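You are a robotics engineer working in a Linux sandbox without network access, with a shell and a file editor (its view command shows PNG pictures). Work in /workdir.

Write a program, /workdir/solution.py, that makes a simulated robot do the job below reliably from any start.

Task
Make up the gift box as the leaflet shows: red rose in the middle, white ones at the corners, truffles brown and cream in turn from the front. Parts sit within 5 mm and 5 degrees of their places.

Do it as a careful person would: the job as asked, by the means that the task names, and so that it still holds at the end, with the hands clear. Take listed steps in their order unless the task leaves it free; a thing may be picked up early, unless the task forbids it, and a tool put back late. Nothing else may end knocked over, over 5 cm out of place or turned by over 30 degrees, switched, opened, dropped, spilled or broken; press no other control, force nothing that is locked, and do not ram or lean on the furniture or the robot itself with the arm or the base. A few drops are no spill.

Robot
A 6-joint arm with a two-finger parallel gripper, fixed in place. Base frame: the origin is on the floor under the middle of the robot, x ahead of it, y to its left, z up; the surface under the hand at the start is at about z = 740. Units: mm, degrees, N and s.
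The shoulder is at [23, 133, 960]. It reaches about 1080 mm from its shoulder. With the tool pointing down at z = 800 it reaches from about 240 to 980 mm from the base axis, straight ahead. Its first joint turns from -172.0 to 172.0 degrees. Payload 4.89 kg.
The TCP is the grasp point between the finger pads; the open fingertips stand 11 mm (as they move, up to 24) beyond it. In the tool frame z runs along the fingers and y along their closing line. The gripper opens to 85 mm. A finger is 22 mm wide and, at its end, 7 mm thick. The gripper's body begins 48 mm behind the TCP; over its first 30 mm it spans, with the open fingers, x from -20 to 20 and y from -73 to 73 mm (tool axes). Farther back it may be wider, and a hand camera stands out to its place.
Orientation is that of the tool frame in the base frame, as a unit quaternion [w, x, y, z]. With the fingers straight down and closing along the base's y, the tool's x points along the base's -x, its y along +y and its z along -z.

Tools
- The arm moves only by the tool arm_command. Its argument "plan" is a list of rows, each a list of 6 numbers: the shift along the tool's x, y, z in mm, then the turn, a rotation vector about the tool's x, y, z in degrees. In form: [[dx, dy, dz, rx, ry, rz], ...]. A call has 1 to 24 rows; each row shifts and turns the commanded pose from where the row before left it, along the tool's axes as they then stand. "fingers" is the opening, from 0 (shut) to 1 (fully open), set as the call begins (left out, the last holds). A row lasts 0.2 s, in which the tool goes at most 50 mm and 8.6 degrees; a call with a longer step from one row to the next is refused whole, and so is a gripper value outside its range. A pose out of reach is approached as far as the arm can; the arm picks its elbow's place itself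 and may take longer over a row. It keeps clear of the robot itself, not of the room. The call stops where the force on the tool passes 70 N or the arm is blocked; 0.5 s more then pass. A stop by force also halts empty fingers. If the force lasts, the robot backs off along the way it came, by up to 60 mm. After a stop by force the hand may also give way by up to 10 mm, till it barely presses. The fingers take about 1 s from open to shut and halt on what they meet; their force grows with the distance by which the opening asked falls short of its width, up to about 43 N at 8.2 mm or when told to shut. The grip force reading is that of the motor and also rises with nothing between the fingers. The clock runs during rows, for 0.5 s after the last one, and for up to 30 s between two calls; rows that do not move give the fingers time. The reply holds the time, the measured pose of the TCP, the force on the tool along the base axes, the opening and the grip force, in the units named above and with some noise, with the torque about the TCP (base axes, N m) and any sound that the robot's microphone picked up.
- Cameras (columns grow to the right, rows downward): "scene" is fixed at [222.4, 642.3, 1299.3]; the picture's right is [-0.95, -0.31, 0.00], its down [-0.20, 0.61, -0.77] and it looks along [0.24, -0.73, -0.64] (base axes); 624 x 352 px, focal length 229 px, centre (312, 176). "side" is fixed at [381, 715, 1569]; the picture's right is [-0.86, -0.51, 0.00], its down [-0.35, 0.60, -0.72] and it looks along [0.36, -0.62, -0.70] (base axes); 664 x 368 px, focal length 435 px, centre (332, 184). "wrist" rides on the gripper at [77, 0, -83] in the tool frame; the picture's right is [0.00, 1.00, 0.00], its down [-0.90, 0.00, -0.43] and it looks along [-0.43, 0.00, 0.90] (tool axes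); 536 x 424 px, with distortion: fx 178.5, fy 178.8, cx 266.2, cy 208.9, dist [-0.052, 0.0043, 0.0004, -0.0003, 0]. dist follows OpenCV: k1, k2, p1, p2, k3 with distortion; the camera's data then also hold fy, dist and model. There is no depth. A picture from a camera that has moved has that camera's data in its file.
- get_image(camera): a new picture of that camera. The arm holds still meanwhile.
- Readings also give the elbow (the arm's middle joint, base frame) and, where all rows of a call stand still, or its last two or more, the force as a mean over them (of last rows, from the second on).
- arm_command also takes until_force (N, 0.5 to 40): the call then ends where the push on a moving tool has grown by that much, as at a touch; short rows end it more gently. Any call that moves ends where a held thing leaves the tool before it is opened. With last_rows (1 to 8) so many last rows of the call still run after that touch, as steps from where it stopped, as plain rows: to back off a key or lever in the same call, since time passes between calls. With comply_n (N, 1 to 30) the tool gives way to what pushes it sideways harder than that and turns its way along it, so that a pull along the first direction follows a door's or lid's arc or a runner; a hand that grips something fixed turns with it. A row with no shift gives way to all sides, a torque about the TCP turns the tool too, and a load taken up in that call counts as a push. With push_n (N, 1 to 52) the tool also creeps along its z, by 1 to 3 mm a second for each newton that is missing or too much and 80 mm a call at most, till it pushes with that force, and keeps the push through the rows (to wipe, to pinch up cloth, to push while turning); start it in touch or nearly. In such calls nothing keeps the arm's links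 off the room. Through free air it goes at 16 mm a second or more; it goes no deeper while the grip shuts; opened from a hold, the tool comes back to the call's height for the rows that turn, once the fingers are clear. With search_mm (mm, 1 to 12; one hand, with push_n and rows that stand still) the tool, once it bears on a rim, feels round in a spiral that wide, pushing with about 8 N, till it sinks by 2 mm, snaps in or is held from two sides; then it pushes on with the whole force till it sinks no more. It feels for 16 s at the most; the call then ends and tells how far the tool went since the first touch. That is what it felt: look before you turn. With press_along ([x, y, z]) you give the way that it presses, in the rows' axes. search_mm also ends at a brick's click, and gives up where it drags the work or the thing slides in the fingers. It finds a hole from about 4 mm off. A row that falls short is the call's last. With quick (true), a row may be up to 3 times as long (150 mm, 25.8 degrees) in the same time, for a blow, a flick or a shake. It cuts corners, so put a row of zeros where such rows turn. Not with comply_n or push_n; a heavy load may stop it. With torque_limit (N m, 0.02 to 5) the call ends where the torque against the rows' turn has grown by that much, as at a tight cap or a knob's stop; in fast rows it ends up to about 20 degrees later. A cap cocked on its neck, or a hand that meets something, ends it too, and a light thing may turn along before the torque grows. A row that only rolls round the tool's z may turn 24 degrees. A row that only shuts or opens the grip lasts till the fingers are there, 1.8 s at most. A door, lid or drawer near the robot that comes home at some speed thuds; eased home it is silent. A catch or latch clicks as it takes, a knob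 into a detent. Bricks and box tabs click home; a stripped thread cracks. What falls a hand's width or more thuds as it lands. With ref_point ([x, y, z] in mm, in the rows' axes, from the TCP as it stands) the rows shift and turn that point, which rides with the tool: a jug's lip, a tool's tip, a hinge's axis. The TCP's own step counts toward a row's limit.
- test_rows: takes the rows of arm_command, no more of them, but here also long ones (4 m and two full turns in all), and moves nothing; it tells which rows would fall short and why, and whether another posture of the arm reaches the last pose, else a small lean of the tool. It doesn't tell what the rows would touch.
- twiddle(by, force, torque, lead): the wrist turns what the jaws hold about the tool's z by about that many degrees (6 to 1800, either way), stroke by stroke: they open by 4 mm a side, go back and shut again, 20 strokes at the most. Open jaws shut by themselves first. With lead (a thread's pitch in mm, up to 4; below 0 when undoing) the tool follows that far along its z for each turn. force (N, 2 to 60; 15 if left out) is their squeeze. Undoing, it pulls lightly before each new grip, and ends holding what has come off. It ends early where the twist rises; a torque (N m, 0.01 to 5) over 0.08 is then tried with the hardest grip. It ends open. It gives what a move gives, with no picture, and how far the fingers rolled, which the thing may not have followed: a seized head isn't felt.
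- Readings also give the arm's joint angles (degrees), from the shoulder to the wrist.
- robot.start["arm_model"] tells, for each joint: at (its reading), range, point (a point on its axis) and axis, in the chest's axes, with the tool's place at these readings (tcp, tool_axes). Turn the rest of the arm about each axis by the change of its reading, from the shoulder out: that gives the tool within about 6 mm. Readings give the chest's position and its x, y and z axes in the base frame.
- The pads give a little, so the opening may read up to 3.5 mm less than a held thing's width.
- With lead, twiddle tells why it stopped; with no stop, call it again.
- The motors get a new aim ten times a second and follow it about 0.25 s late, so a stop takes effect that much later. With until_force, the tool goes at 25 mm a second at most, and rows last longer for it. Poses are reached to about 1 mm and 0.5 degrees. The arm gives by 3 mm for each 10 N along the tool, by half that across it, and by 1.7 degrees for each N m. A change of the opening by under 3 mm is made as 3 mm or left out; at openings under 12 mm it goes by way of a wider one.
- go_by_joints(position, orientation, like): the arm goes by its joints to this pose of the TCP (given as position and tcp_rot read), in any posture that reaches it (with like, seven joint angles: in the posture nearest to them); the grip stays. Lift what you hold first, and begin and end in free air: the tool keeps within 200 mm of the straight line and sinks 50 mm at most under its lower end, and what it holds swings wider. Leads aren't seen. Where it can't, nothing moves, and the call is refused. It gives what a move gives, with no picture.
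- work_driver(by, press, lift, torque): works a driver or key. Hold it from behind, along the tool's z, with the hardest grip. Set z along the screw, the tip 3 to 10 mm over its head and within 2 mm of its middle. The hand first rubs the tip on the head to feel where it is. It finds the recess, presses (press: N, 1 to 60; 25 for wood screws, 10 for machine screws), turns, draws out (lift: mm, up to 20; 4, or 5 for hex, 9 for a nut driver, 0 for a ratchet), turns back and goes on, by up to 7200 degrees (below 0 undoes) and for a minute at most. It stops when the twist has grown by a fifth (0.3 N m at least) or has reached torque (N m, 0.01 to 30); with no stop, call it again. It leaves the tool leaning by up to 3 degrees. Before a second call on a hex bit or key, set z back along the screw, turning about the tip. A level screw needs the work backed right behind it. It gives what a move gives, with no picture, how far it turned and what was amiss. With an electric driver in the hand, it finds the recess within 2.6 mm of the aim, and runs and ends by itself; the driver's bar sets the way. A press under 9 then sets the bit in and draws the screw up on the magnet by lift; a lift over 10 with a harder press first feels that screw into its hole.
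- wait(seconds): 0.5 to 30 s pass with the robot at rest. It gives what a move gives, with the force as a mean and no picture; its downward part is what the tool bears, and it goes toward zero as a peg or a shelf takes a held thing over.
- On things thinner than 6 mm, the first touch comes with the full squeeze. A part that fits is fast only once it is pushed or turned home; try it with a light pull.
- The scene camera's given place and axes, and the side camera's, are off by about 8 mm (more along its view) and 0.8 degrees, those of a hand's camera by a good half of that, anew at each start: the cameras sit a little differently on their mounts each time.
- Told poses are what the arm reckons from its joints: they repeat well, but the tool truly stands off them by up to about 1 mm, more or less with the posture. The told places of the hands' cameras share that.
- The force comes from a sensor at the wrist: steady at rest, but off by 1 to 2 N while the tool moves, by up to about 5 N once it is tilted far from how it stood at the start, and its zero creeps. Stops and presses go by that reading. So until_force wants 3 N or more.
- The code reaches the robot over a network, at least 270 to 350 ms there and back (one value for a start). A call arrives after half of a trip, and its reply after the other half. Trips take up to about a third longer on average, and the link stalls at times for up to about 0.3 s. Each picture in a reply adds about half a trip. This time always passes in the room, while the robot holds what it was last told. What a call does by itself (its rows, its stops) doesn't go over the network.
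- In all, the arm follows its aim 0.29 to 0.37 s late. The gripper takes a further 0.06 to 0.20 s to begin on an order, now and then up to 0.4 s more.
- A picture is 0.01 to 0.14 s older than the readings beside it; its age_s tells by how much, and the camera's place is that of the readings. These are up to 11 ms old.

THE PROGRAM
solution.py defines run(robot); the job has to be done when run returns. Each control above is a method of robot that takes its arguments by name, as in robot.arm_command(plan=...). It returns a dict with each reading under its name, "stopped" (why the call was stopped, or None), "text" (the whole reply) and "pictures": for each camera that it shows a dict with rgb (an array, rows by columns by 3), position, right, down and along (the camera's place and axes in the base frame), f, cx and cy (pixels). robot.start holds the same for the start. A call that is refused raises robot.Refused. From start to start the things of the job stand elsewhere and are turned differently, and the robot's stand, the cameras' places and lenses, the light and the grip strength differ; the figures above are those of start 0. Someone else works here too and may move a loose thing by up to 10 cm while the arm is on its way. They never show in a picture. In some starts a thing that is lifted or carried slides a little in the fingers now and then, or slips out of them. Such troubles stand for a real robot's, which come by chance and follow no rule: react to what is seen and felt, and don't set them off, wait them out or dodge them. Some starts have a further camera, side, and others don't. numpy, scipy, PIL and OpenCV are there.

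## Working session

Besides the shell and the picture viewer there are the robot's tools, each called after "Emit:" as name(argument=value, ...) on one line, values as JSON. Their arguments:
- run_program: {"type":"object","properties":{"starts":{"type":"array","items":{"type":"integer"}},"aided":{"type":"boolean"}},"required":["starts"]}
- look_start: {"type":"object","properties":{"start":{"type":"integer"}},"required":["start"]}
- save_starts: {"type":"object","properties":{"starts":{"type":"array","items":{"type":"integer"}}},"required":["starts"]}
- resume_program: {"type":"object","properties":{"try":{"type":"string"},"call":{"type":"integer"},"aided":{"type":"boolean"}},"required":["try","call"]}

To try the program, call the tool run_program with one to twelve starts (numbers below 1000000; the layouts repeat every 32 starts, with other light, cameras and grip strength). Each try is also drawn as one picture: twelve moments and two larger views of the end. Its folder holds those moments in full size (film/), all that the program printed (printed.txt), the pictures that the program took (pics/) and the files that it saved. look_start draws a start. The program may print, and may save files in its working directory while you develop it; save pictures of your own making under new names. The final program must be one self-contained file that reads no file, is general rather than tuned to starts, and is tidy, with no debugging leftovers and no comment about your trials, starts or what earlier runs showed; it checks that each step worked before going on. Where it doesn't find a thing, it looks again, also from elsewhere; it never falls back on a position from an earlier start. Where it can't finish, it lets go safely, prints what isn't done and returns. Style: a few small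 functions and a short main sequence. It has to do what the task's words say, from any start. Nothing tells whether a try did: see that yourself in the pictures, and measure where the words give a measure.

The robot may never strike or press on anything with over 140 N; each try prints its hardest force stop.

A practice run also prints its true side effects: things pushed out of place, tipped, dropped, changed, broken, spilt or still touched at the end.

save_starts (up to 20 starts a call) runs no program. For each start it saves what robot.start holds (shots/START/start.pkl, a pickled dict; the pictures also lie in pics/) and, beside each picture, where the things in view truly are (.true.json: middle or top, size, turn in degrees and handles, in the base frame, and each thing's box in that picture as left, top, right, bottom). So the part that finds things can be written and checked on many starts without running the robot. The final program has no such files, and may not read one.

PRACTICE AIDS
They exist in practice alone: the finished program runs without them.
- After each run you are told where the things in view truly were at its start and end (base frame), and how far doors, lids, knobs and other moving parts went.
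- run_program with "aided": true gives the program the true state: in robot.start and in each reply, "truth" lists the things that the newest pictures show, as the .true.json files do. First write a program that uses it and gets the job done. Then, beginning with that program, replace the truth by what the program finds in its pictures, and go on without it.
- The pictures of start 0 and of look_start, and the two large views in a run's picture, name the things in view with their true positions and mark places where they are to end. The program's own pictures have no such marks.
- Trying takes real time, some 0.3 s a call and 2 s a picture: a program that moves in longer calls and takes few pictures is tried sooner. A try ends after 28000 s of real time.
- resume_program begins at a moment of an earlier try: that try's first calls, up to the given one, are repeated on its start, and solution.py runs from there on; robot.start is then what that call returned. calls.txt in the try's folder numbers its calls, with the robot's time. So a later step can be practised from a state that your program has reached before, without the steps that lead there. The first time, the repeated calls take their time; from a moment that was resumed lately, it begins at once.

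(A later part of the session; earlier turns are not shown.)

```bash
cd /workdir && ls && wc -l src/*.py && tail -20 solution.py && cat build.sh
```

```text
build.sh
dev
pics
runs
shots
solution.py
src
start0
tmp
   78 src/p1_geometry.py
  306 src/p2_vision.py
  112 src/p3_fallen.py
  200 src/p4_arm.py
  112 src/p5_parts.py
  208 src/p6_bench.py
  308 src/p7_job.py
 1324 total
        if s.arm.load is not None: raise
Job.install = _inst
_init = Job.__init__
def _in(s, r):
    _STATE['job'] = s; _init(s, r); s._all = list(s.todo)
    if _RESUME: _restore(s)
_LAST = 99
Job.__init__ = _in
_run = run
def run(robot):
    t = time.time()
    try: _run(_Robot(robot))
    except Exception: say(traceback.format_exc()); _print(traceback.format_exc()[-300:])
    pickle.dump(_PICS, open('pics.pkl', 'wb')); say('END real %.0f s' % (time.time() - t))
def _tr(part):
    return [(np.round(t['centre']).tolist(), t['tilt']) for t in _STATE['truth'] or [] if part.name.split()[-1] in t['name']]
def _truth(name, p):
    return min([t for t in _STATE['truth'] if name in t['name']], key=lambda t: norm(np.array(t['centre']) - p))
_RESUME = b'\x80\x04\x95E\x1d\x00\x00\x00\x00\x00\x00}\x94(\x8c\x05gains\x94\x8c\x16numpy._core.multiarray\x94\x8c\x0c_reconstruct\x94\x93\x94\x8c\x05numpy\x94\x8c\x07ndarray\x94\x93\x94K\x00\x85\x94C\x01b\x94\x87\x94R\x94(K\x01K\x03\x85\x94h\x05\x8c\x05dtype\x94\x93\x94\x8c\x02f8\x94\x89\x88\x87\x94R\x94(K\x03\x8c\x01<\x94NNNJ\xff\xff\xff\xffJ\xff\xff\xff\xffK\x00t\x94b\x89C\x18\x85\xbc\x9c\xf7B\xaf\xf0?\xebI\xc0\xe23\xbe\xf0?\xf5\x8a]\x7f$\xee\xf0?\x94t\x94b\x8c\x01n\x94K\x10\x8c\x05mount\x94h\x04h\x07K\x00\x85\x94h\t\x87\x94R\x94(K\x01K\x04K\x04\x86\x94h\x11\x89C\x809v?\x8d\xdc\xff\xef?\x80\xde\x05\x05\xb24G?\x01"k\x1aQ\xa3w?A\xeb\xb5;\x92\x92\xe8\xbf\x8e\x92+]E\\G\xbf\x16>\x0f\xc5\xfe\xff\xef?d\n\x8e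;\xc4\xb8J?\x84p\xbf\'\x1cy\xf0?\xef0W+\xb5\xa2w\xbf\xd8\xab\xc6\xb7)\xdbJ\xbf9\xad\\a\xdc\xff\xef?\xca\xa0\xce\x100\x81"\xc0\x00\x00\x00\x00\x00\x00\x00\x00\x00\x00\x00\x00\x00\x00\x00\x00\x00\x00\x00\x00\x00\x00\x00\x00\x00\x00\x00\x00\x00\x00\xf0?\x94t\x94b\x8c\x07offsets\x94]\x94(h\x04h\x07K\x00\x85\x94h\t\x87\x94R\x94(K\x01K\x03\x85\x94h\x11\x89C\x18\x00p\x9a\x0cn\x8d\xd3?\x00\xc7\x02\xc9\xdb\x95\xf2\xbf\x00 \x86\x15\x9dU\xed?\x94t\x94bh\x04h\x07K\x00\x85\x94h\t\x87\x94R\x94(K\x01K\x03\x85\x94h\x11\x89C\x18\x00`\xcf#s\x9e\xcb\xbf\x80\x08+\x97\'\xec\xee\xbf\x00\x10\xef\x96u\xcc\xe3?\x94t\x94bh\x04h\x07K\x00\x85\x94h\t\x87\x94R\x94(K\x01K\x03\x85\x94h\x11\x89C\x18\x00\x80h*\t\xff\xb0?\xa8R\x916\x0b\x87\xf9\xbf\x00\xd8:$\x1e\x96\xe3?\x94t\x94bh\x04h\x07K\x00\x85\x94h\t\x87\x94R\x94(K\x01K\x03\x85\x94h\x11\x89C\x18\x00\x08\xcc\xd3"\x96\xd7?\xa0\x11\xe0\xb5\xc1\x9a\xf6\xbf\x00\xbc\xef\xe4\x80C\xe8\xbf\x94t\x94bh\x04h\x07K\x00\x85\x94h\t\x87\x94R\x94(K\x01K\x03\x85\x94h\x11\x89C\x18\x00\xb0\xfdxTN\xc9?\x00\x02\x9c\xb1\xc7s\xf0\xbf\x00`\xe6\x0ffs\xb7\xbf\x94t\x94bh\x04h\x07K\x00\x85\x94h\t\x87\x94R\x94(K\x01K\x03\x85\x94h\x11\x89C\x18\x00\xe0\xb7W\xdct\xc7?\x80og\x11\x88\x10\xf7\xbf\x00\x00AY\xe8\x8c\xd0\xbf\x94t\x94bh\x04h\x07K\x00\x85\x94h\t\x87\x94R\x94(K\x01K\x03\x85\x94h\x11\x89C\x18\x00\x0c\x1dF\x1b(\xe6?\x80g\xc1\xca\xffm\xf4\xbf\x00p\xf8\x82\xdf\xe6\xec?\x94t\x94bh\x04h\x07K\x00\x85\x94h\t\x87\x94R\x94(K\x01K\x03\x85\x94h\x11\x89C\x18\x00t\x14\x8a\xa5\xf1\xe4?\x00G\x0cs\x8c\x9c\xf6\xbf\x00\x90\x88\x7f\xa6\xd6\xd4?\x94t\x94bh\x04h\x07K\x00\x85\x94h\t\x87\x94R\x94(K\x01K\x03\x85\x94h\x11\x89C\x18\x00\xc8\x98\x07~U\xe1?@\xc2\x00\xc8\x87\x06\xf2\xbf\x00\x00\xb3_\x99_\xc5?\x94t\x94bh\x04h\x07K\x00\x85\x94h\t\x87\x94R\x94(K\x01K\x03\x85\x94h\x11\x89C\x18\x00<\xbc\xbb\xea\xae\xe1?\x80\xf3\xe0\xb0s\'\xf0\xbf\x00\x00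 $K\x0bS?\x94t\x94bh\x04h\x07K\x00\x85\x94h\t\x87\x94R\x94(K\x01K\x03\x85\x94h\x11\x89C\x18\x00\x80\xd1\x88\xda\x14\xb3?\x00"6h\xbd\xd7\xf0\xbf\x00\x00\x00\x00\x00\x00\x00\x00\x94t\x94bh\x04h\x07K\x00\x85\x94h\t\x87\x94R\x94(K\x01K\x03\x85\x94h\x11\x89C\x18\x00\x00\x80\xa2\xe9\xf0\x9c?\x00\x86\xb6\xef\xfe\x06\xf8\xbf\x00\x80\x8d+\xdd@\xae?\x94t\x94bh\x04h\x07K\x00\x85\x94h\t\x87\x94R\x94(K\x01K\x03\x85\x94h\x11\x89C\x18\x00@sI\xe0\xf4\xd4?\xa0H\xc9}v\xe3\xf4\xbf\x00\xf0\xa7d\xce\xa3\xd9?\x94t\x94bh\x04h\x07K\x00\x85\x94h\t\x87\x94R\x94(K\x01K\x03\x85\x94h\x11\x89C\x18\x00 \x7f\xfb\xb0\xdc\xcb?\x00\xddrI8g\xf0\xbf\x00\xb8]\xa3H\xe0\xd1?\x94t\x94bh\x04h\x07K\x00\x85\x94h\t\x87\x94R\x94(K\x01K\x03\x85\x94h\x11\x89C\x18\x00\xa8\x04\xf7\xeb\xd5\xe2?\x00\xb9\x01\xd0\x800\xf1\xbf\x00\xb8\x95<\xda"\xda?\x94t\x94bh\x04h\x07K\x00\x85\x94h\t\x87\x94R\x94(K\x01K\x03\x85\x94h\x11\x89C\x18\x00\xd0\x1c,\xc2s\xd7?@\xd3\x9ao\xa7\xc4\xf8\xbf\x00p\x8a\x9c\xb7\x07\xc9?\x94t\x94bh\x04h\x07K\x00\x85\x94h\t\x87\x94R\x94(K\x01K\x03\x85\x94h\x11\x89C\x18\x00\xb0.\xe0\x18*\xe4?\x00\xcb\x8ck\xe8\xaf\xf0\xbf\x00@V\xb6\xa4a\xa9?\x94t\x94bh\x04h\x07K\x00\x85\x94h\t\x87\x94R\x94(K\x01K\x03\x85\x94h\x11\x89C\x18\x00`\xc9i\xa3\x96\xc6?\x00\xe0\xe3~Vr\xf7\xbf\x00\xc0\xf4\xd96\xb4\xa2?\x94t\x94bh\x04h\x07K\x00\x85\x94h\t\x87\x94R\x94(K\x01K\x03\x85\x94h\x11\x89C\x18\x00\x18\xd7\xffEX\xde?\xe0q\xc5\x1f\x86O\xff\xbf\x00p\xea4\xf7\x0c\xd4?\x94t\x94bh\x04h\x07K\x00\x85\x94h\t\x87\x94R\x94(K\x01K\x03\x85\x94h\x11\x89C\x18\x00\x08\x05m\xb0l\xe4?\x00\xde&\x08\xd5\xfd\xf3\xbf\x00\xd0\xb0Z\xb5\xe5\xc0\xbf\x94t\x94bh\x04h\x07K\x00\x85\x94h\t\x87\x94R\x94(K\x01K\x03\x85\x94h\x11\x89C\x18\x00\x94\xdfp,\x90\xe2?\x00\x9b\xe9\x13C\x0c\xf1\xbf\x008kl\x0f\x89\xec?\x94t\x94bh\x04h\x07K\x00\x85\x94h\t\x87\x94R\x94(K\x01K\x03\x85\x94h\x11\x89C\x18\x00\xe8\xfc\xab\xe1\xd5\xd4?\x80\xae\xc2~/\xf3\xf0\xbf\x00HN\xbdq\xef\xd3?\x94t\x94bh\x04h\x07K\x00\x85\x94h\t\x87\x94R\x94(K\x01K\x03\x85\x94h\x11\x89C\x18\x00\x00E\xee\x88G\x9a?\x00<$\xf9\x97\x9b\xf7\xbf\x00p\x1a\x92R\x84\xcf?\x94t\x94bh\x04h\x07K\x00\x85\x94h\t\x87\x94R\x94(K\x01K\x03\x85\x94h\x11\x89C\x18\x00p\x88\x9eV\xd1\xd8?\x00\xc7*\x9b\xc2\x12\xf0\xbf\x00\xc8\x8fx\x1e\x82\xeb\xbf\x94t\x94bh\x04h\x07K\x00\x85\x94h\t\x87\x94R\x94(K\x01K\x03\x85\x94h\x11\x89C\x18\x00\xb8\xb2%\xdb\x82\xef?\x00\xd87`^\x86\xff\xbf\x00\xb0\x11\xf6\xc2M\xf3?\x94t\x94bh\x04h\x07K\x00\x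85\x94h\t\x87\x94R\x94(K\x01K\x03\x85\x94h\x11\x89C\x18\x00\xd0\x9cp\x7f \xd8?@N\xd9<\xe0T\xf3\xbf\x00\x80n*.\xbf\x98?\x94t\x94bh\x04h\x07K\x00\x85\x94h\t\x87\x94R\x94(K\x01K\x03\x85\x94h\x11\x89C\x18\x00X\xfb-A\x0f\xdf?\x00\xb79\x0b\xe0^\xf9\xbf\x00P\x86GE\xf2\xdd?\x94t\x94bh\x04h\x07K\x00\x85\x94h\t\x87\x94R\x94(K\x01K\x03\x85\x94h\x11\x89C\x18\x00\x80\xfc\x7fy\x82\xc4?\x00\xd4\xeb\x93s\xf9\xf1\xbf\x00\xc0<k\xc2!\xbd?\x94t\x94bh\x04h\x07K\x00\x85\x94h\t\x87\x94R\x94(K\x01K\x03\x85\x94h\x11\x89C\x18\x00\xec\xe8\xc8j\xc9\xe0?\x00t\xadca\x80\xf0\xbf\x00\xf8\x02\x16\x9f\x86\xe4?\x94t\x94bh\x04h\x07K\x00\x85\x94h\t\x87\x94R\x94(K\x01K\x03\x85\x94h\x11\x89C\x18\x00\x9cR\xcf\x81\\\xe3?\x00\x8c\x83\x9e\x95\xdd\xf0\xbf\x00\xa0\x7f@&D\xc0\xbf\x94t\x94bh\x04h\x07K\x00\x85\x94h\t\x87\x94R\x94(K\x01K\x03\x85\x94h\x11\x89C\x18\x00pF\xbf\x9dT\xc3?\x00\xa3\x0e3\x08#\xf0\xbf\x00\xa0\x99\x99\x99\x99\xd9?\x94t\x94bh\x04h\x07K\x00\x85\x94h\t\x87\x94R\x94(K\x01K\x03\x85\x94h\x11\x89C\x18\x00pg\xccV$\xd2?\x00\xff\x0e\xc0\x15\x04\xf6\xbf\x00\x80#N\xb8\x1d\xc8?\x94t\x94bh\x04h\x07K\x00\x85\x94h\t\x87\x94R\x94(K\x01K\x03\x85\x94h\x11\x89C\x18\x00\xf8\xfe\x99\x0fB\xd4?\xa0\x18\xa1y\xa4\x9b\x00\xc0\x00\x14\xbcF\xa1:\xe9?\x94t\x94bh\x04h\x07K\x00\x85\x94h\t\x87\x94R\x94(K\x01K\x03\x85\x94h\x11\x89C\x18\x00\x88\x06\xf2O\xd8\xd0?\xa0\x1cIl\xe5\x08\xf3\xbf\x00\x00,\xacR\x8a\x87?\x94t\x94be\x8c\x03box\x94h\x04h\x07K\x00\x85\x94h\t\x87\x94R\x94(K\x01K\x04K\x04\x86\x94h\x11\x89C\x80\x0e\xe2k.8N\xae?\xc4\x87\x8c\x12\xa3\xf1\xef?\x00\x00\x00\x00\x00\x00\x00\x00\xbb\xed\xe3G\xa5\x97\x8a@\xc0\x87\x8c\x12\xa3\xf1\xef\xbf\r\xe2k.8N\xae?\x00\x00\x00\x00\x00\x00\x00\x00\x8d\x07\xa0Lp\xd5,\xc0\x00\x00\x00\x00\x00\x00\x00\x00\x00\x00\x00\x00\x00\x00\x00\x00\xff\xff\xff\xff\xff\xff\xef?\x00\x00\x00\x00\x00 \x87@\x00\x00\x00\x00\x00\x00\x00\x00\x00\x00\x00\x00\x00\x00\x00\x00\x00\x00\x00\x00\x00\x00\x00\x00\x00\x00\x00\x00\x00\x00\xf0?\x94t\x94b\x8c\x04home\x94h\x04h\x07K\x00\x85\x94h\t\x87\x94R\x94(K\x01K\x04K\x04\x86\x94h\x11\x89C\x80\x873s\xcd\x84G\xae?$X>m\xa9\xf1\xef?\x00\x00\x00\x00\x00\x00\x00\x00Y?\xaf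;\x0e\x97\x8a@#X>m\xa9\xf1\xef\xbf\x873s\xcd\x84G\xae?\x00\x00\x00\x00\x00\x00\x00\x00\xdb\x92{\x95\xadV,\xc0\x00\x00\x00\x00\x00\x00\x00\x00\x00\x00\x00\x00\x00\x00\x00\x00\x00\x00\x00\x00\x00\x00\xf0?\x00\x00\x00\x00\x00 \x87@\x00\x00\x00\x00\x00\x00\x00\x00\x00\x00\x00\x00\x00\x00\x00\x00\x00\x00\x00\x00\x00\x00\x00\x00\x00\x00\x00\x00\x00\x00\xf0?\x94t\x94b\x8c\x05built\x94}\x94(K\x00h\x04h\x07K\x00\x85\x94h\t\x87\x94R\x94(K\x01K\x04K\x04\x86\x94h\x11\x89C\x80\xa3\x07\xe0A\xee\xff\xef?P\xd8\\\x11J\xd9p?\x00\x00\x00\x00\x00\x00\x00\x00\\\x8e;\x88DbL@m\xd8\\\x11J\xd9p\xbf\xa0\x07\xe0A\xee\xff\xef?\x00\x00\x00\x00\x00\x00\x00\x00\x00<\xfd&\x92=\xe0\xbf\x00\x00\x00\x00\x00\x00\x00\x00\x00\x00\x00\x00\x00\x00\x00\x00\x00\x00\x00\x00\x00\x00\xf0?\x00\x00\x00\x00\x00\x00 @\x00\x00\x00\x00\x00\x00\x00\x00\x00\x00\x00\x00\x00\x00\x00\x00\x00\x00\x00\x00\x00\x00\x00\x00\x00\x00\x00\x00\x00\x00\xf0?\x94t\x94bK\x01h\x04h\x07K\x00\x85\x94h\t\x87\x94R\x94(K\x01K\x04K\x04\x86\x94h\x11\x89C\x80\x00\x00\x00\x00\x00\x00\xf0?H\x1f\xaa\xf9o\x91E\xbc\x00\x00\x00\x00\x00\x00\x00\x00effff&C\xc0z>\x9en\x8e\xdeR\xbc\x00\x00\x00\x00\x00\x00\xf0?\x00\x00\x00\x00\x00\x00\x00\x00\x00\x00\x00\x00\x00\x00@=\x00\x00\x00\x00\x00\x00\x00\x00\x00\x00\x00\x00\x00\x00\x00\x00\x00\x00\x00\x00\x00\x00\xf0?\x00\x00\x00\x00\x00\x00 @\x00\x00\x00\x00\x00\x00\x00\x00\x00\x00\x00\x00\x00\x00\x00\x00\x00\x00\x00\x00\x00\x00\x00\x00\x00\x00\x00\x00\x00\x00\xf0?\x94t\x94bK\x02h\x04h\x07K\x00\x85\x94h\t\x87\x94R\x94(K\x01K\x04K\x04\x86\x94h\x11\x89C\x80Z\xfa?\xbd\xf5\xff\xef?.p\xea\xe99\xa0i\xbf\x00\x00\x00\x00\x00\x00\x00\x00\xb8\x96_}\x0feB\xc0\x02p\xea\xe99\xa0i?W\xfa?\xbd\xf5\xff\xef?\x00\x00\x00\x00\x00\x00\x00\x000}\xcd\x98\x1b\xd9K\xc0\x00\x00\x00\x00\x00\x00\x00\x00\x00\x00\x00\x00\x00\x00\x00\x00\x00\x00\x00\x00\x00\x00\xf0?\x00\x00\x00\x00\x00\x00(@\x00\x00\x00\x00\x00\x00\x00\x00\x00\x00\x00\x00\x00\x00\x00\x00\x00\x00\x00\x00\x00\x00\x00\x00\x00\x00\x00\x00\x00\x00\xf0?\x94t\x94bK\x03h\x04h\x07K\x00\x85\x94h\t\x87\x94R\x94(K\x01K\x04K\x04\x86\x94h\x11\x89C\x80\x92\xee\xf9E_\xff\xef?G\xb13\xfb\xe8Z\x89?\x00\x00\x00\x00\x00\x00\x00\x00&\xbd\x91\xa9D=C\xc0=\xb13\xfb\xe8Z\x89\xbf\x95\xee\xf9E_\xff\xef?\x00\x00\x00\x00\x00\x00\x00\x00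 \xb6\xaf\xe3\xe4\x94K@\x00\x00\x00\x00\x00\x00\x00\x00\x00\x00\x00\x00\x00\x00\x00\x00\x00\x00\x00\x00\x00\x00\xf0?\x00\x00\x00\x00\x00\x00(@\x00\x00\x00\x00\x00\x00\x00\x00\x00\x00\x00\x00\x00\x00\x00\x00\x00\x00\x00\x00\x00\x00\x00\x00\x00\x00\x00\x00\x00\x00\xf0?\x94t\x94bu\x8c\x05loose\x94]\x94(K\x02h\x04h\x07K\x00\x85\x94h\t\x87\x94R\x94(K\x01K\x04K\x04\x86\x94h\x11\x89C\x80\xd6\xb6\xef\x9a\xfe\xff\xef?S\xa8\xe8_h\xe5R?\x00\x00\x00\x00\x00\x00\x00\x00\x9e\xf7U\x0b\x8e\x89\x82@S\xa8\xe8_h\xe5R\xbf\xd6\xb6\xef\x9a\xfe\xff\xef?\x00\x00\x00\x00\x00\x00\x00\x00\x96c\xb4\xd3-lr@\x00\x00\x00\x00\x00\x00\x00\x00\x00\x00\x00\x00\x00\x00\x00\x00\x00\x00\x00\x00\x00\x00\xf0?\x00\x00\x00\x00\x00P\x87@\x00\x00\x00\x00\x00\x00\x00\x00\x00\x00\x00\x00\x00\x00\x00\x00\x00\x00\x00\x00\x00\x00\x00\x00\x00\x00\x00\x00\x00\x00\xf0?\x94t\x94bh\x02\x8c\x06scalar\x94\x93\x94h\x11C\x08\x14\x01!\xeb\x1d\r\xe2?\x94\x86\x94R\x94\x87\x94K\nh\x04h\x07K\x00\x85\x94h\t\x87\x94R\x94(K\x01K\x04K\x04\x86\x94h\x11\x89C\x80I\xa4\xaaV\xba\x90\xe6\xbf\x07\xfc2Uw\xb0\xe6\xbf\x00\x00\x00\x00\x00\x00\x00\x002\x0e\xe3\xc3\xef\xd3\x86@\x07\xfc2Uw\xb0\xe6?I\xa4\xaaV\xba\x90\xe6\xbf\x00\x00\x00\x00\x00\x00\x00\x00J\xbfZ\xa5\x06\xdco@\x00\x00\x00\x00\x00\x00\x00\x00\x00\x00\x00\x00\x00\x00\x00\x00\x00\x00\x00\x00\x00\x00\xf0?\x00\x00\x00\x00\x00H\x87@\x00\x00\x00\x00\x00\x00\x00\x00\x00\x00\x00\x00\x00\x00\x00\x00\x00\x00\x00\x00\x00\x00\x00\x00\x00\x00\x00\x00\x00\x00\xf0?\x94t\x94bj\x1d\x01\x00\x00h\x11C\x08:R{3\xd3\xf6\xee?\x94\x86\x94R\x94\x87\x94K\nh\x04h\x07K\x00\x85\x94h\t\x87\x94R\x94(K\x01K\x04K\x04\x86\x94h\x11\x89C\x80\x87\x84UX\xe2\x9a\xe6\xbf\x1ak\xf8\x00Y\xa6\xe6\xbf\x00\x00\x00\x00\x00\x00\x00\x00\xf6\x01\x98\x8a\n\x9a\x8b@\x1ak\xf8\x00Y\xa6\xe6?\x87\x84UX\xe2\x9a\xe6\xbf\x00\x00\x00\x00\x00\x00\x00\x00\x8f\x8dCF\xfdMr@\x00\x00\x00\x00\x00\x00\x00\x00\x00\x00\x00\x00\x00\x00\x00\x00\x00\x00\x00\x00\x00\x00\xf0?\x00\x00\x00\x00\x00H\x87@\x00\x00\x00\x00\x00\x00\x00\x00\x00\x00\x00\x00\x00\x00\x00\x00\x00\x00\x00\x00\x00\x00\x00\x00\x00\x00\x00\x00\x00\x00\xf0?\x94t\x94bj\x1d\x01\x00\x00h\x11C\x08\x11&B\x9fU#\xee?\x94\x86\x94R\x94\x87\x94K\nh\x04h\x07K\x00\x85\x94h\t\x87\x94R\x94(K\x01K\x04K\x04\x86\x94h\x11\x89C\x80o\x8f\x04\xf70\xac\xed\xbf\xbf\xaeh"\x15\xf6\xd7?\x00\x00\x00\x00\x00\x00\x00\x00\\*\xba\xc5a|\x89@\xbf\xaeh"\x15\xf6\xd7\xbfo\x8f\x04\xf70\xac\xed\xbf\x00\x00\x00\x00\x00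\x00\x00\x00\xeco[\x1a\x05\x16s@\x00\x00\x00\x00\x00\x00\x00\x00\x00\x00\x00\x00\x00\x00\x00\x00\xff\xff\xff\xff\xff\xff\xef?\x00\x00\x00\x00\x00H\x87@\x00\x00\x00\x00\x00\x00\x00\x00\x00\x00\x00\x00\x00\x00\x00\x00\x00\x00\x00\x00\x00\x00\x00\x00\x00\x00\x00\x00\x00\x00\xf0?\x94t\x94bj\x1d\x01\x00\x00h\x11C\x08\xe4\xc66zz\xdb\xee?\x94\x86\x94R\x94\x87\x94K\nh\x04h\x07K\x00\x85\x94h\t\x87\x94R\x94(K\x01K\x04K\x04\x86\x94h\x11\x89C\x80\xcd\xecNv)\xe3\xd9?t\xb3\x83\x97\xeeC\xed\xbf\x00\x00\x00\x00\x00\x00\x00\x00\xc9\xa8"zJ\t\x8a@t\xb3\x83\x97\xeeC\xed?\xcd\xecNv)\xe3\xd9?\x00\x00\x00\x00\x00\x00\x00\x00\xeb\xfc=\x91.\xbcw@\x00\x00\x00\x00\x00\x00\x00\x00\x00\x00\x00\x00\x00\x00\x00\x00\x00\x00\x00\x00\x00\x00\xf0?\x00\x00\x00\x00\x00H\x87@\x00\x00\x00\x00\x00\x00\x00\x00\x00\x00\x00\x00\x00\x00\x00\x00\x00\x00\x00\x00\x00\x00\x00\x00\x00\x00\x00\x00\x00\x00\xf0?\x94t\x94bj\x1d\x01\x00\x00h\x11C\x08?\x9a\x1f"\r\xbe\xee?\x94\x86\x94R\x94\x87\x94K\x0bh\x04h\x07K\x00\x85\x94h\t\x87\x94R\x94(K\x01K\x04K\x04\x86\x94h\x11\x89C\x80\x12\xc1\x13\x96\x04\xf3\xef\xbf\xec==\xbe\'\xd0\xac\xbf\x00\x00\x00\x00\x00\x00\x00\x00zB\xde\x8e\xb7)\x87@\xec==\xbe\'\xd0\xac?\x12\xc1\x13\x96\x04\xf3\xef\xbf\x00\x00\x00\x00\x00\x00\x00\x00\xd9\xa1\xe8G%#t@\x00\x00\x00\x00\x00\x00\x00\x00\x00\x00\x00\x00\x00\x00\x00\x00\x00\x00\x00\x00\x00\x00\xf0?\x00\x00\x00\x00\x00H\x87@\x00\x00\x00\x00\x00\x00\x00\x00\x00\x00\x00\x00\x00\x00\x00\x00\x00\x00\x00\x00\x00\x00\x00\x00\x00\x00\x00\x00\x00\x00\xf0?\x94t\x94bj\x1d\x01\x00\x00h\x11C\x08\x01\xae\xe0w\xab\x9b\xef?\x94\x86\x94R\x94\x87\x94K\x0bh\x04h\x07K\x00\x85\x94h\t\x87\x94R\x94(K\x01K\x04K\x04\x86\x94h\x11\x89C\x80\xf0}u]\xb9t\xe4\xbf8\x02)K\xa6\x9b\xe8\xbf\x00\x00\x00\x00\x00\x00\x00\x00\xa7\x1fZ\x10WD\x8c@8\x02)K\xa6\x9b\xe8?\xf0}u]\xb9t\xe4\xbf\x00\x00\x00\x00\x00\x00\x00\x00\xf6\xd3bW\x9c\xf0v@\x00\x00\x00\x00\x00\x00\x00\x00\x00\x00\x00\x00\x00\x00\x00\x00\x00\x00\x00\x00\x00\x00\xf0?\x00\x00\x00\x00\x00H\x87@\x00\x00\x00\x00\x00\x00\x00\x00\x00\x00\x00\x00\x00\x00\x00\x00\x00\x00\x00\x00\x00\x00\x00\x00\x00\x00\x00\x00\x00\x00\xf0?\x94t\x94bj\x1d\x01\x00\x00h\x11C\x08$\xed_t\xd9\x02\xee?\x94\x86\x94R\x94\x87\x94K\x0bh\x04h\x07K\x00\x85\x94h\t\x87\x94R\x94(K\x01K\x04K\x04\x86\x94h\x11\x89C\x80\x18\xd8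;\x93@\xab\xa8\xbf\xd2 ?[|\xf6\xef\xbf\x00\x00\x00\x00\x00\x00\x00\x00A\x046\xf3\xcd\x91\x87@\xd2 ?[|\xf6\xef?\x18\xd8;\x93@\xab\xa8\xbf\x00\x00\x00\x00\x00\x00\x00\x00\xda\x82\xb7\x08\x18\xd0x@\x00\x00\x00\x00\x00\x00\x00\x00\x00\x00\x00\x00\x00\x00\x00\x00\x00\x00\x00\x00\x00\x00\xf0?\x00\x00\x00\x00\x00H\x87@\x00\x00\x00\x00\x00\x00\x00\x00\x00\x00\x00\x00\x00\x00\x00\x00\x00\x00\x00\x00\x00\x00\x00\x00\x00\x00\x00\x00\x00\x00\xf0?\x94t\x94bj\x1d\x01\x00\x00h\x11C\x08\x1d\x9a\xdbg\xf5a\xef?\x94\x86\x94R\x94\x87\x94K\x01h\x04h\x07K\x00\x85\x94h\t\x87\x94R\x94(K\x01K\x04K\x04\x86\x94h\x11\x89C\x80\xbdW6\xd6\xaa\xd5\xa4?\xcdU\xb9\xf36\xf9\xef\xbf\x00\x00\x00\x00\x00\x00\x00\x00\xeb+O\xaf\xde\x96\x83@\xceU\xb9\xf36\xf9\xef?\xbdW6\xd6\xaa\xd5\xa4?\x00\x00\x00\x00\x00\x00\x00\x00\x06!\xa7\x04\xed\xd1q@\x00\x00\x00\x00\x00\x00\x00\x00\x00\x00\x00\x00\x00\x00\x00\x00\x00\x00\x00\x00\x00\x00\xf0?\x00\x00\x00\x00\x00 \x87@\x00\x00\x00\x00\x00\x00\x00\x00\x00\x00\x00\x00\x00\x00\x00\x00\x00\x00\x00\x00\x00\x00\x00\x00\x00\x00\x00\x00\x00\x00\xf0?\x94t\x94bj\x1d\x01\x00\x00h\x11C\x08\xbc\x04n\xc9\xce\xca\xee?\x94\x86\x94R\x94\x87\x94K\th\x04h\x07K\x00\x85\x94h\t\x87\x94R\x94(K\x01K\x04K\x04\x86\x94h\x11\x89C\x80A\xa7\x13%\xd0\x97\xe1?\xf5]\xe9e\xd8\xba\xea\xbf\x00\x00\x00\x00\x00\x00\x00\x00\xe9\xc4\xbcM\\e\x8b@\xf5]\xe9e\xd8\xba\xea?A\xa7\x13%\xd0\x97\xe1?\x00\x00\x00\x00\x00\x00\x00\x00\x95\x86F\xafo\xa7j@\x00\x00\x00\x00\x00\x00\x00\x00\x00\x00\x00\x00\x00\x00\x00\x00\xff\xff\xff\xff\xff\xff\xef?\x00\x00\x00\x00\x00H\x87@\x00\x00\x00\x00\x00\x00\x00\x00\x00\x00\x00\x00\x00\x00\x00\x00\x00\x00\x00\x00\x00\x00\x00\x00\x00\x00\x00\x00\x00\x00\xf0?\x94t\x94bj\x1d\x01\x00\x00h\x11C\x08\xd0xE\xe0\xc9\x97\xee?\x94\x86\x94R\x94\x87\x94K\x0bh\x04h\x07K\x00\x85\x94h\t\x87\x94R\x94(K\x01K\x04K\x04\x86\x94h\x11\x89C\x80Z\x95aR\xf0R\xef\xbf\x1a0\x18E\xd5+\xca?\x00\x00\x00\x00\x00\x00\x00\x00Kb\x84\xb4\x19\xf9\x88@\x1a0\x18E\xd5+\xca\xbfZ\x95aR\xf0R\xef\xbf\x00\x00\x00\x00\x00\x00\x00\x00\x83\xd0\xbe\x99\xe3\xf4m@\x00\x00\x00\x00\x00\x00\x00\x00\x00\x00\x00\x00\x00\x00\x00\x00\x00\x00\x00\x00\x00\x00\xf0?\x00\x00\x00\x00\x00H\x87@\x00\x00\x00\x00\x00\x00\x00\x00\x00\x00\x00\x00\x00\x00\x00\x00\x00\x00\x00\x00\x00\x00\x00\x00\x00\x00\x00\x00\x00\x00\xf0?\x94t\x94bj\x1d\x01\x00\x00h\x11C\x08(\xa5\x07\x87c\x88\xee?\x94\x86\x94R\x94\x87\x94K\x04h\x04h\x07K\x00\x85\x94h\t\x87\x94R\x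94(K\x01K\x04K\x04\x86\x94h\x11\x89C\x80xy\x16Vl\xf9\xef?\x1f\x9a\x16#\x1a\x83\xa4?\x00\x00\x00\x00\x00\x00\x00\x00l\x11\x16\xb4a:\x8c@\x1f\x9a\x16#\x1a\x83\xa4\xbfyy\x16Vl\xf9\xef?\x00\x00\x00\x00\x00\x00\x00\x00\xab;\x7f%\xd8.i\xc0\x00\x00\x00\x00\x00\x00\x00\x00\x00\x00\x00\x00\x00\x00\x00\x00\xfe\xff\xff\xff\xff\xff\xef?\x00\x00\x00\x00\x00 \x87@\x00\x00\x00\x00\x00\x00\x00\x00\x00\x00\x00\x00\x00\x00\x00\x00\x00\x00\x00\x00\x00\x00\x00\x00\x00\x00\x00\x00\x00\x00\xf0?\x94t\x94bK\x01\x87\x94K\x02h\x04h\x07K\x00\x85\x94h\t\x87\x94R\x94(K\x01K\x04K\x04\x86\x94h\x11\x89C\x80\xf2+\x97\xf2\xd1\x87j?\xa9J\x83\x00\xf5\xff\xef?\x00\x00\x00\x00\x00\x00\x00\x00<\xa5\xefl\x94\xe4\x86@\xa9J\x83\x00\xf5\xff\xef\xbf\xf2+\x97\xf2\xd1\x87j?\x00\x00\x00\x00\x00\x00\x00\x00a CeY\x04\x83\xc0\x00\x00\x00\x00\x00\x00\x00\x00\x00\x00\x00\x00\x00\x00\x00\x00\xff\xff\xff\xff\xff\xff\xef?\x00\x00\x00\x00\x00P\x87@\x00\x00\x00\x00\x00\x00\x00\x00\x00\x00\x00\x00\x00\x00\x00\x00\x00\x00\x00\x00\x00\x00\x00\x00\x00\x00\x00\x00\x00\x00\xf0?\x94t\x94bj\x1d\x01\x00\x00h\x11C\x08\xe9\x8f\x97\x02\x07i\xe4?\x94\x86\x94R\x94\x87\x94K\x05h\x04h\x07K\x00\x85\x94h\t\x87\x94R\x94(K\x01K\x04K\x04\x86\x94h\x11\x89C\x80\rO\xb1%\xde\xe2\xec\xbf\x9a\xb7Y\xb4\xc3\x89\xdb?\x00\x00\x00\x00\x00\x00\x00\x00\xad\xf1{\xab\xce\x16\x87@\x9b\xb7Y\xb4\xc3\x89\xdb\xbf\x0eO\xb1%\xde\xe2\xec\xbf\x00\x00\x00\x00\x00\x00\x00\x00d(\x08\xd6w\xf1~\xc0\x00\x00\x00\x00\x00\x00\x00\x00\x00\x00\x00\x00\x00\x00\x00\x00\x00\x00\x00\x00\x00\x00\xf0?\x00\x00\x00\x00\x00 \x87@\x00\x00\x00\x00\x00\x00\x00\x00\x00\x00\x00\x00\x00\x00\x00\x00\x00\x00\x00\x00\x00\x00\x00\x00\x00\x00\x00\x00\x00\x00\xf0?\x94t\x94bj\x1d\x01\x00\x00h\x11C\x08\x07\x83\x16\x11\xa1\xc2\xe6?\x94\x86\x94R\x94\x87\x94K\x02h\x04h\x07K\x00\x85\x94h\t\x87\x94R\x94(K\x01K\x04K\x04\x86\x94h\x11\x89C\x80!\xde(\xf4\x16\xabb\xbf\\A\xf9\x8d\xfa\xff\xef\xbf\x00\x00\x00\x00\x00\x00\x00\x00-W\xdd\x87\x8c\x83\x84@\\A\xf9\x8d\xfa\xff\xef?!\xde(\xf4\x16\xabb\xbf\x00\x00\x00\x00\x00\x00\x00\x00\x92\xd5\xdd\xc8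,\xf1\x83\xc0\x00\x00\x00\x00\x00\x00\x00\x00\x00\x00\x00\x00\x00\x00\x00\x00\x00\x00\x00\x00\x00\x00\xf0?\x00\x00\x00\x00\x00P\x87@\x00\x00\x00\x00\x00\x00\x00\x00\x00\x00\x00\x00\x00\x00\x00\x00\x00\x00\x00\x00\x00\x00\x00\x00\x00\x00\x00\x00\x00\x00\xf0?\x94t\x94bj\x1d\x01\x00\x00h\x11C\x08\x03\x8c\t\xa1\x91\x03\xed?\x94\x86\x94R\x94\x87\x94K\x02h\x04h\x07K\x00\x85\x94h\t\x87\x94R\x94(K\x01K\x04K\x04\x86\x94h\x11\x89C\x80b\r\x14\xbc5\xc7e\xbf\x8f\xce\xd7\x96\xf8\xff\xef\xbf\x00\x00\x00\x00\x00\x00\x00\x00\t\xee|\xa4\xc0\x95\x87@\x8f\xce\xd7\x96\xf8\xff\xef?b\r\x14\xbc5\xc7e\xbf\x00\x00\x00\x00\x00\x00\x00\x00\x8e(\x95\xc2m\xee\x83\xc0\x00\x00\x00\x00\x00\x00\x00\x00\x00\x00\x00\x00\x00\x00\x00\x00\x00\x00\x00\x00\x00\x00\xf0?\x00\x00\x00\x00\x00P\x87@\x00\x00\x00\x00\x00\x00\x00\x00\x00\x00\x00\x00\x00\x00\x00\x00\x00\x00\x00\x00\x00\x00\x00\x00\x00\x00\x00\x00\x00\x00\xf0?\x94t\x94bj\x1d\x01\x00\x00h\x11C\x08\x8aA\x93\x84\xe0\x01\xe1?\x94\x86\x94R\x94\x87\x94K\x07h\x04h\x07K\x00\x85\x94h\t\x87\x94R\x94(K\x01K\x04K\x04\x86\x94h\x11\x89C\x80\xbdW6\xd6\xaa\xd5\xa4?\xcdU\xb9\xf36\xf9\xef\xbf\x00\x00\x00\x00\x00\x00\x00\x00\x8b<\xb8\x80O\xa0\x83@\xceU\xb9\xf36\xf9\xef?\xbdW6\xd6\xaa\xd5\xa4?\x00\x00\x00\x00\x00\x00\x00\x00b u\xa1\x8a\xa1s@\x00\x00\x00\x00\x00\x00\x00\x00\x00\x00\x00\x00\x00\x00\x00\x00\x00\x00\x00\x00\x00\x00\xf0?\x00\x00\x00\x00\x00<\x87@\x00\x00\x00\x00\x00\x00\x00\x00\x00\x00\x00\x00\x00\x00\x00\x00\x00\x00\x00\x00\x00\x00\x00\x00\x00\x00\x00\x00\x00\x00\xf0?\x94t\x94bK\x01\x87\x94K\x07h\x04h\x07K\x00\x85\x94h\t\x87\x94R\x94(K\x01K\x04K\x04\x86\x94h\x11\x89C\x80\xbdW6\xd6\xaa\xd5\xa4?\xcdU\xb9\xf36\xf9\xef\xbf\x00\x00\x00\x00\x00\x00\x00\x00K\x1b\xe6\xddm\x8d\x83@\xceU\xb9\xf36\xf9\xef?\xbdW6\xd6\xaa\xd5\xa4?\x00\x00\x00\x00\x00\x00\x00\x00\xaa!\xd9gO\x02p@\x00\x00\x00\x00\x00\x00\x00\x00\x00\x00\x00\x00\x00\x00\x00\x00\x00\x00\x00\x00\x00\x00\xf0?\x00\x00\x00\x00\x00<\x87@\x00\x00\x00\x00\x00\x00\x00\x00\x00\x00\x00\x00\x00\x00\x00\x00\x00\x00\x00\x00\x00\x00\x00\x00\x00\x00\x00\x00\x00\x00\xf0?\x94t\x94bK\x01\x87\x94K\x08h\x04h\x07K\x00\x85\x94h\t\x87\x94R\x94(K\x01K\x04K\x04\x86\x94h\x11\x89C\x80\xbdW6\xd6\xaa\xd5\xa4?\xcdU\xb9\xf36\xf9\xef\xbf\x00\x00\x00\x00\x00\x00\x00\x00\xca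]\x8a#1\xb3\x83@\xceU\xb9\xf36\xf9\xef?\xbdW6\xd6\xaa\xd5\xa4?\x00\x00\x00\x00\x00\x00\x00\x00\x1a\x1f\x11\xdb\xc5@w@\x00\x00\x00\x00\x00\x00\x00\x00\x00\x00\x00\x00\x00\x00\x00\x00\x00\x00\x00\x00\x00\x00\xf0?\x00\x00\x00\x00\x00<\x87@\x00\x00\x00\x00\x00\x00\x00\x00\x00\x00\x00\x00\x00\x00\x00\x00\x00\x00\x00\x00\x00\x00\x00\x00\x00\x00\x00\x00\x00\x00\xf0?\x94t\x94bK\x01\x87\x94K\x08h\x04h\x07K\x00\x85\x94h\t\x87\x94R\x94(K\x01K\x04K\x04\x86\x94h\x11\x89C\x80\xbdW6\xd6\xaa\xd5\xa4?\xcdU\xb9\xf36\xf9\xef\xbf\x00\x00\x00\x00\x00\x00\x00\x00\x0c\xfa\x13;\x8cz\x83@\xceU\xb9\xf36\xf9\xef?\xbdW6\xd6\xaa\xd5\xa4?\x00\x00\x00\x00\x00\x00\x00\x00\xe3Ez\\(\xc6h@\x00\x00\x00\x00\x00\x00\x00\x00\x00\x00\x00\x00\x00\x00\x00\x00\x00\x00\x00\x00\x00\x00\xf0?\x00\x00\x00\x00\x00<\x87@\x00\x00\x00\x00\x00\x00\x00\x00\x00\x00\x00\x00\x00\x00\x00\x00\x00\x00\x00\x00\x00\x00\x00\x00\x00\x00\x00\x00\x00\x00\xf0?\x94t\x94bK\x01\x87\x94K\x06h\x04h\x07K\x00\x85\x94h\t\x87\x94R\x94(K\x01K\x04K\x04\x86\x94h\x11\x89C\x80\xef\xf8\x85P\n#\xef? +2 =\x87\xcd\xbf\x00\x00\x00\x00\x00\x00\x00\x00h\xd1\xc2\xf0\x07%\x84@ +2 =\x87\xcd?\xee\xf8\x85P\n#\xef?\x00\x00\x00\x00\x00\x00\x00\x00z\xd4;~I)\x08@\x00\x00\x00\x00\x00\x00\x00\x00\x00\x00\x00\x00\x00\x00\x00\x00\x00\x00\x00\x00\x00\x00\xf0?\x00\x00\x00\x00\x00T\x87@\x00\x00\x00\x00\x00\x00\x00\x00\x00\x00\x00\x00\x00\x00\x00\x00\x00\x00\x00\x00\x00\x00\x00\x00\x00\x00\x00\x00\x00\x00\xf0?\x94t\x94bK\x01\x87\x94e\x8c\x04last\x94}\x94(K\x02h\x04h\x07K\x00\x85\x94h\t\x87\x94R\x94(K\x01K\x04K\x04\x86\x94h\x11\x89C\x80\xef\xf8\x85P\n#\xef? +2 =\x87\xcd\xbf\x00\x00\x00\x00\x00\x00\x00\x00\xae"\xdb\x05\xe9%\x85@ +2 =\x87\xcd?\xee\xf8\x85P\n#\xef?\x00\x00\x00\x00\x00\x00\x00\x00[\xd3(\xe4\rD%@\x00\x00\x00\x00\x00\x00\x00\x00\x00\x00\x00\x00\x00\x00\x00\x00\x00\x00\x00\x00\x00\x00\xf0?\x00\x00\x00\x00\x00P\x87@\x00\x00\x00\x00\x00\x00\x00\x00\x00\x00\x00\x00\x00\x00\x00\x00\x00\x00\x00\x00\x00\x00\x00\x00\x00\x00\x00\x00\x00\x00\xf0?\x94t\x94bK\x03h\x04h\x07K\x00\x85\x94h\t\x87\x94R\x94(K\x01K\x04K\x04\x86\x94h\x11\x89C\x80\xba\xb5\xd7\x1cH\xc3\xc1?i\x9d\xe1\xb2\xbc\xb0\xef\xbf\x00\x00\x00\x00\x00\x00\x00\x00\x8ce/\xfb|\x9f\x85@i\x9d\xe1\xb2\xbc\xb0\xef?\xba\xb5\xd7\x1cH\xc3\xc1?\x00\x00\x00\x00\x00\x00\x00\x00\xc6\xe1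,\xe1V\xd8q\xc0\x00\x00\x00\x00\x00\x00\x00\x00\x00\x00\x00\x00\x00\x00\x00\x00\x00\x00\x00\x00\x00\x00\xf0?\x00\x00\x00\x00\x00 \x87@\x00\x00\x00\x00\x00\x00\x00\x00\x00\x00\x00\x00\x00\x00\x00\x00\x00\x00\x00\x00\x00\x00\x00\x00\x00\x00\x00\x00\x00\x00\xf0?\x94t\x94bK\x04h\x04h\x07K\x00\x85\x94h\t\x87\x94R\x94(K\x01K\x04K\x04\x86\x94h\x11\x89C\x80\xcef\xf0K:c\xab\xbf\xdd\\\xbe\x86E\xf4\xef?\x00\x00\x00\x00\x00\x00\x00\x00\xd2\xed\x0eH\x03\xc9\x89@\xde\\\xbe\x86E\xf4\xef\xbf\xd2f\xf0K:c\xab\xbf\x00\x00\x00\x00\x00\x00\x00\x00=\xbbt\xa9\xf3\x14|\xc0\x00\x00\x00\x00\x00\x00\x00\x00\x00\x00\x00\x00\x00\x00\x00\x00\xff\xff\xff\xff\xff\xff\xef?\x00\x00\x00\x00\x00 \x87@\x00\x00\x00\x00\x00\x00\x00\x00\x00\x00\x00\x00\x00\x00\x00\x00\x00\x00\x00\x00\x00\x00\x00\x00\x00\x00\x00\x00\x00\x00\xf0?\x94t\x94buu.'
_LAST=6
#!/bin/bash
# build.sh final | build.sh [python statements]   (RES(run, call) resumes from a saved state)
cd /workdir; cat src/p[0-9]_*.py > solution.py
if [ "$1" != final ]; then cat dev/debug.py >> solution.py
python3 - "$@" <<'P'
import sys,glob,pickle,re
for a in sys.argv[1:]:
    m=re.match(r'RES\((\S+),(\d+)\)',a)
    if m:
        S=pickle.load(open(glob.glob(f'runs/{m[1]}*')[0]+'/states.pkl','rb')); a='_RESUME = %r'%S[int(m[2])]
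    open('solution.py','a').write(a+'\n')
P
fi
python3 -c "import solution" && wc -l solution.py; rm -rf __pycache__ log.txt
```

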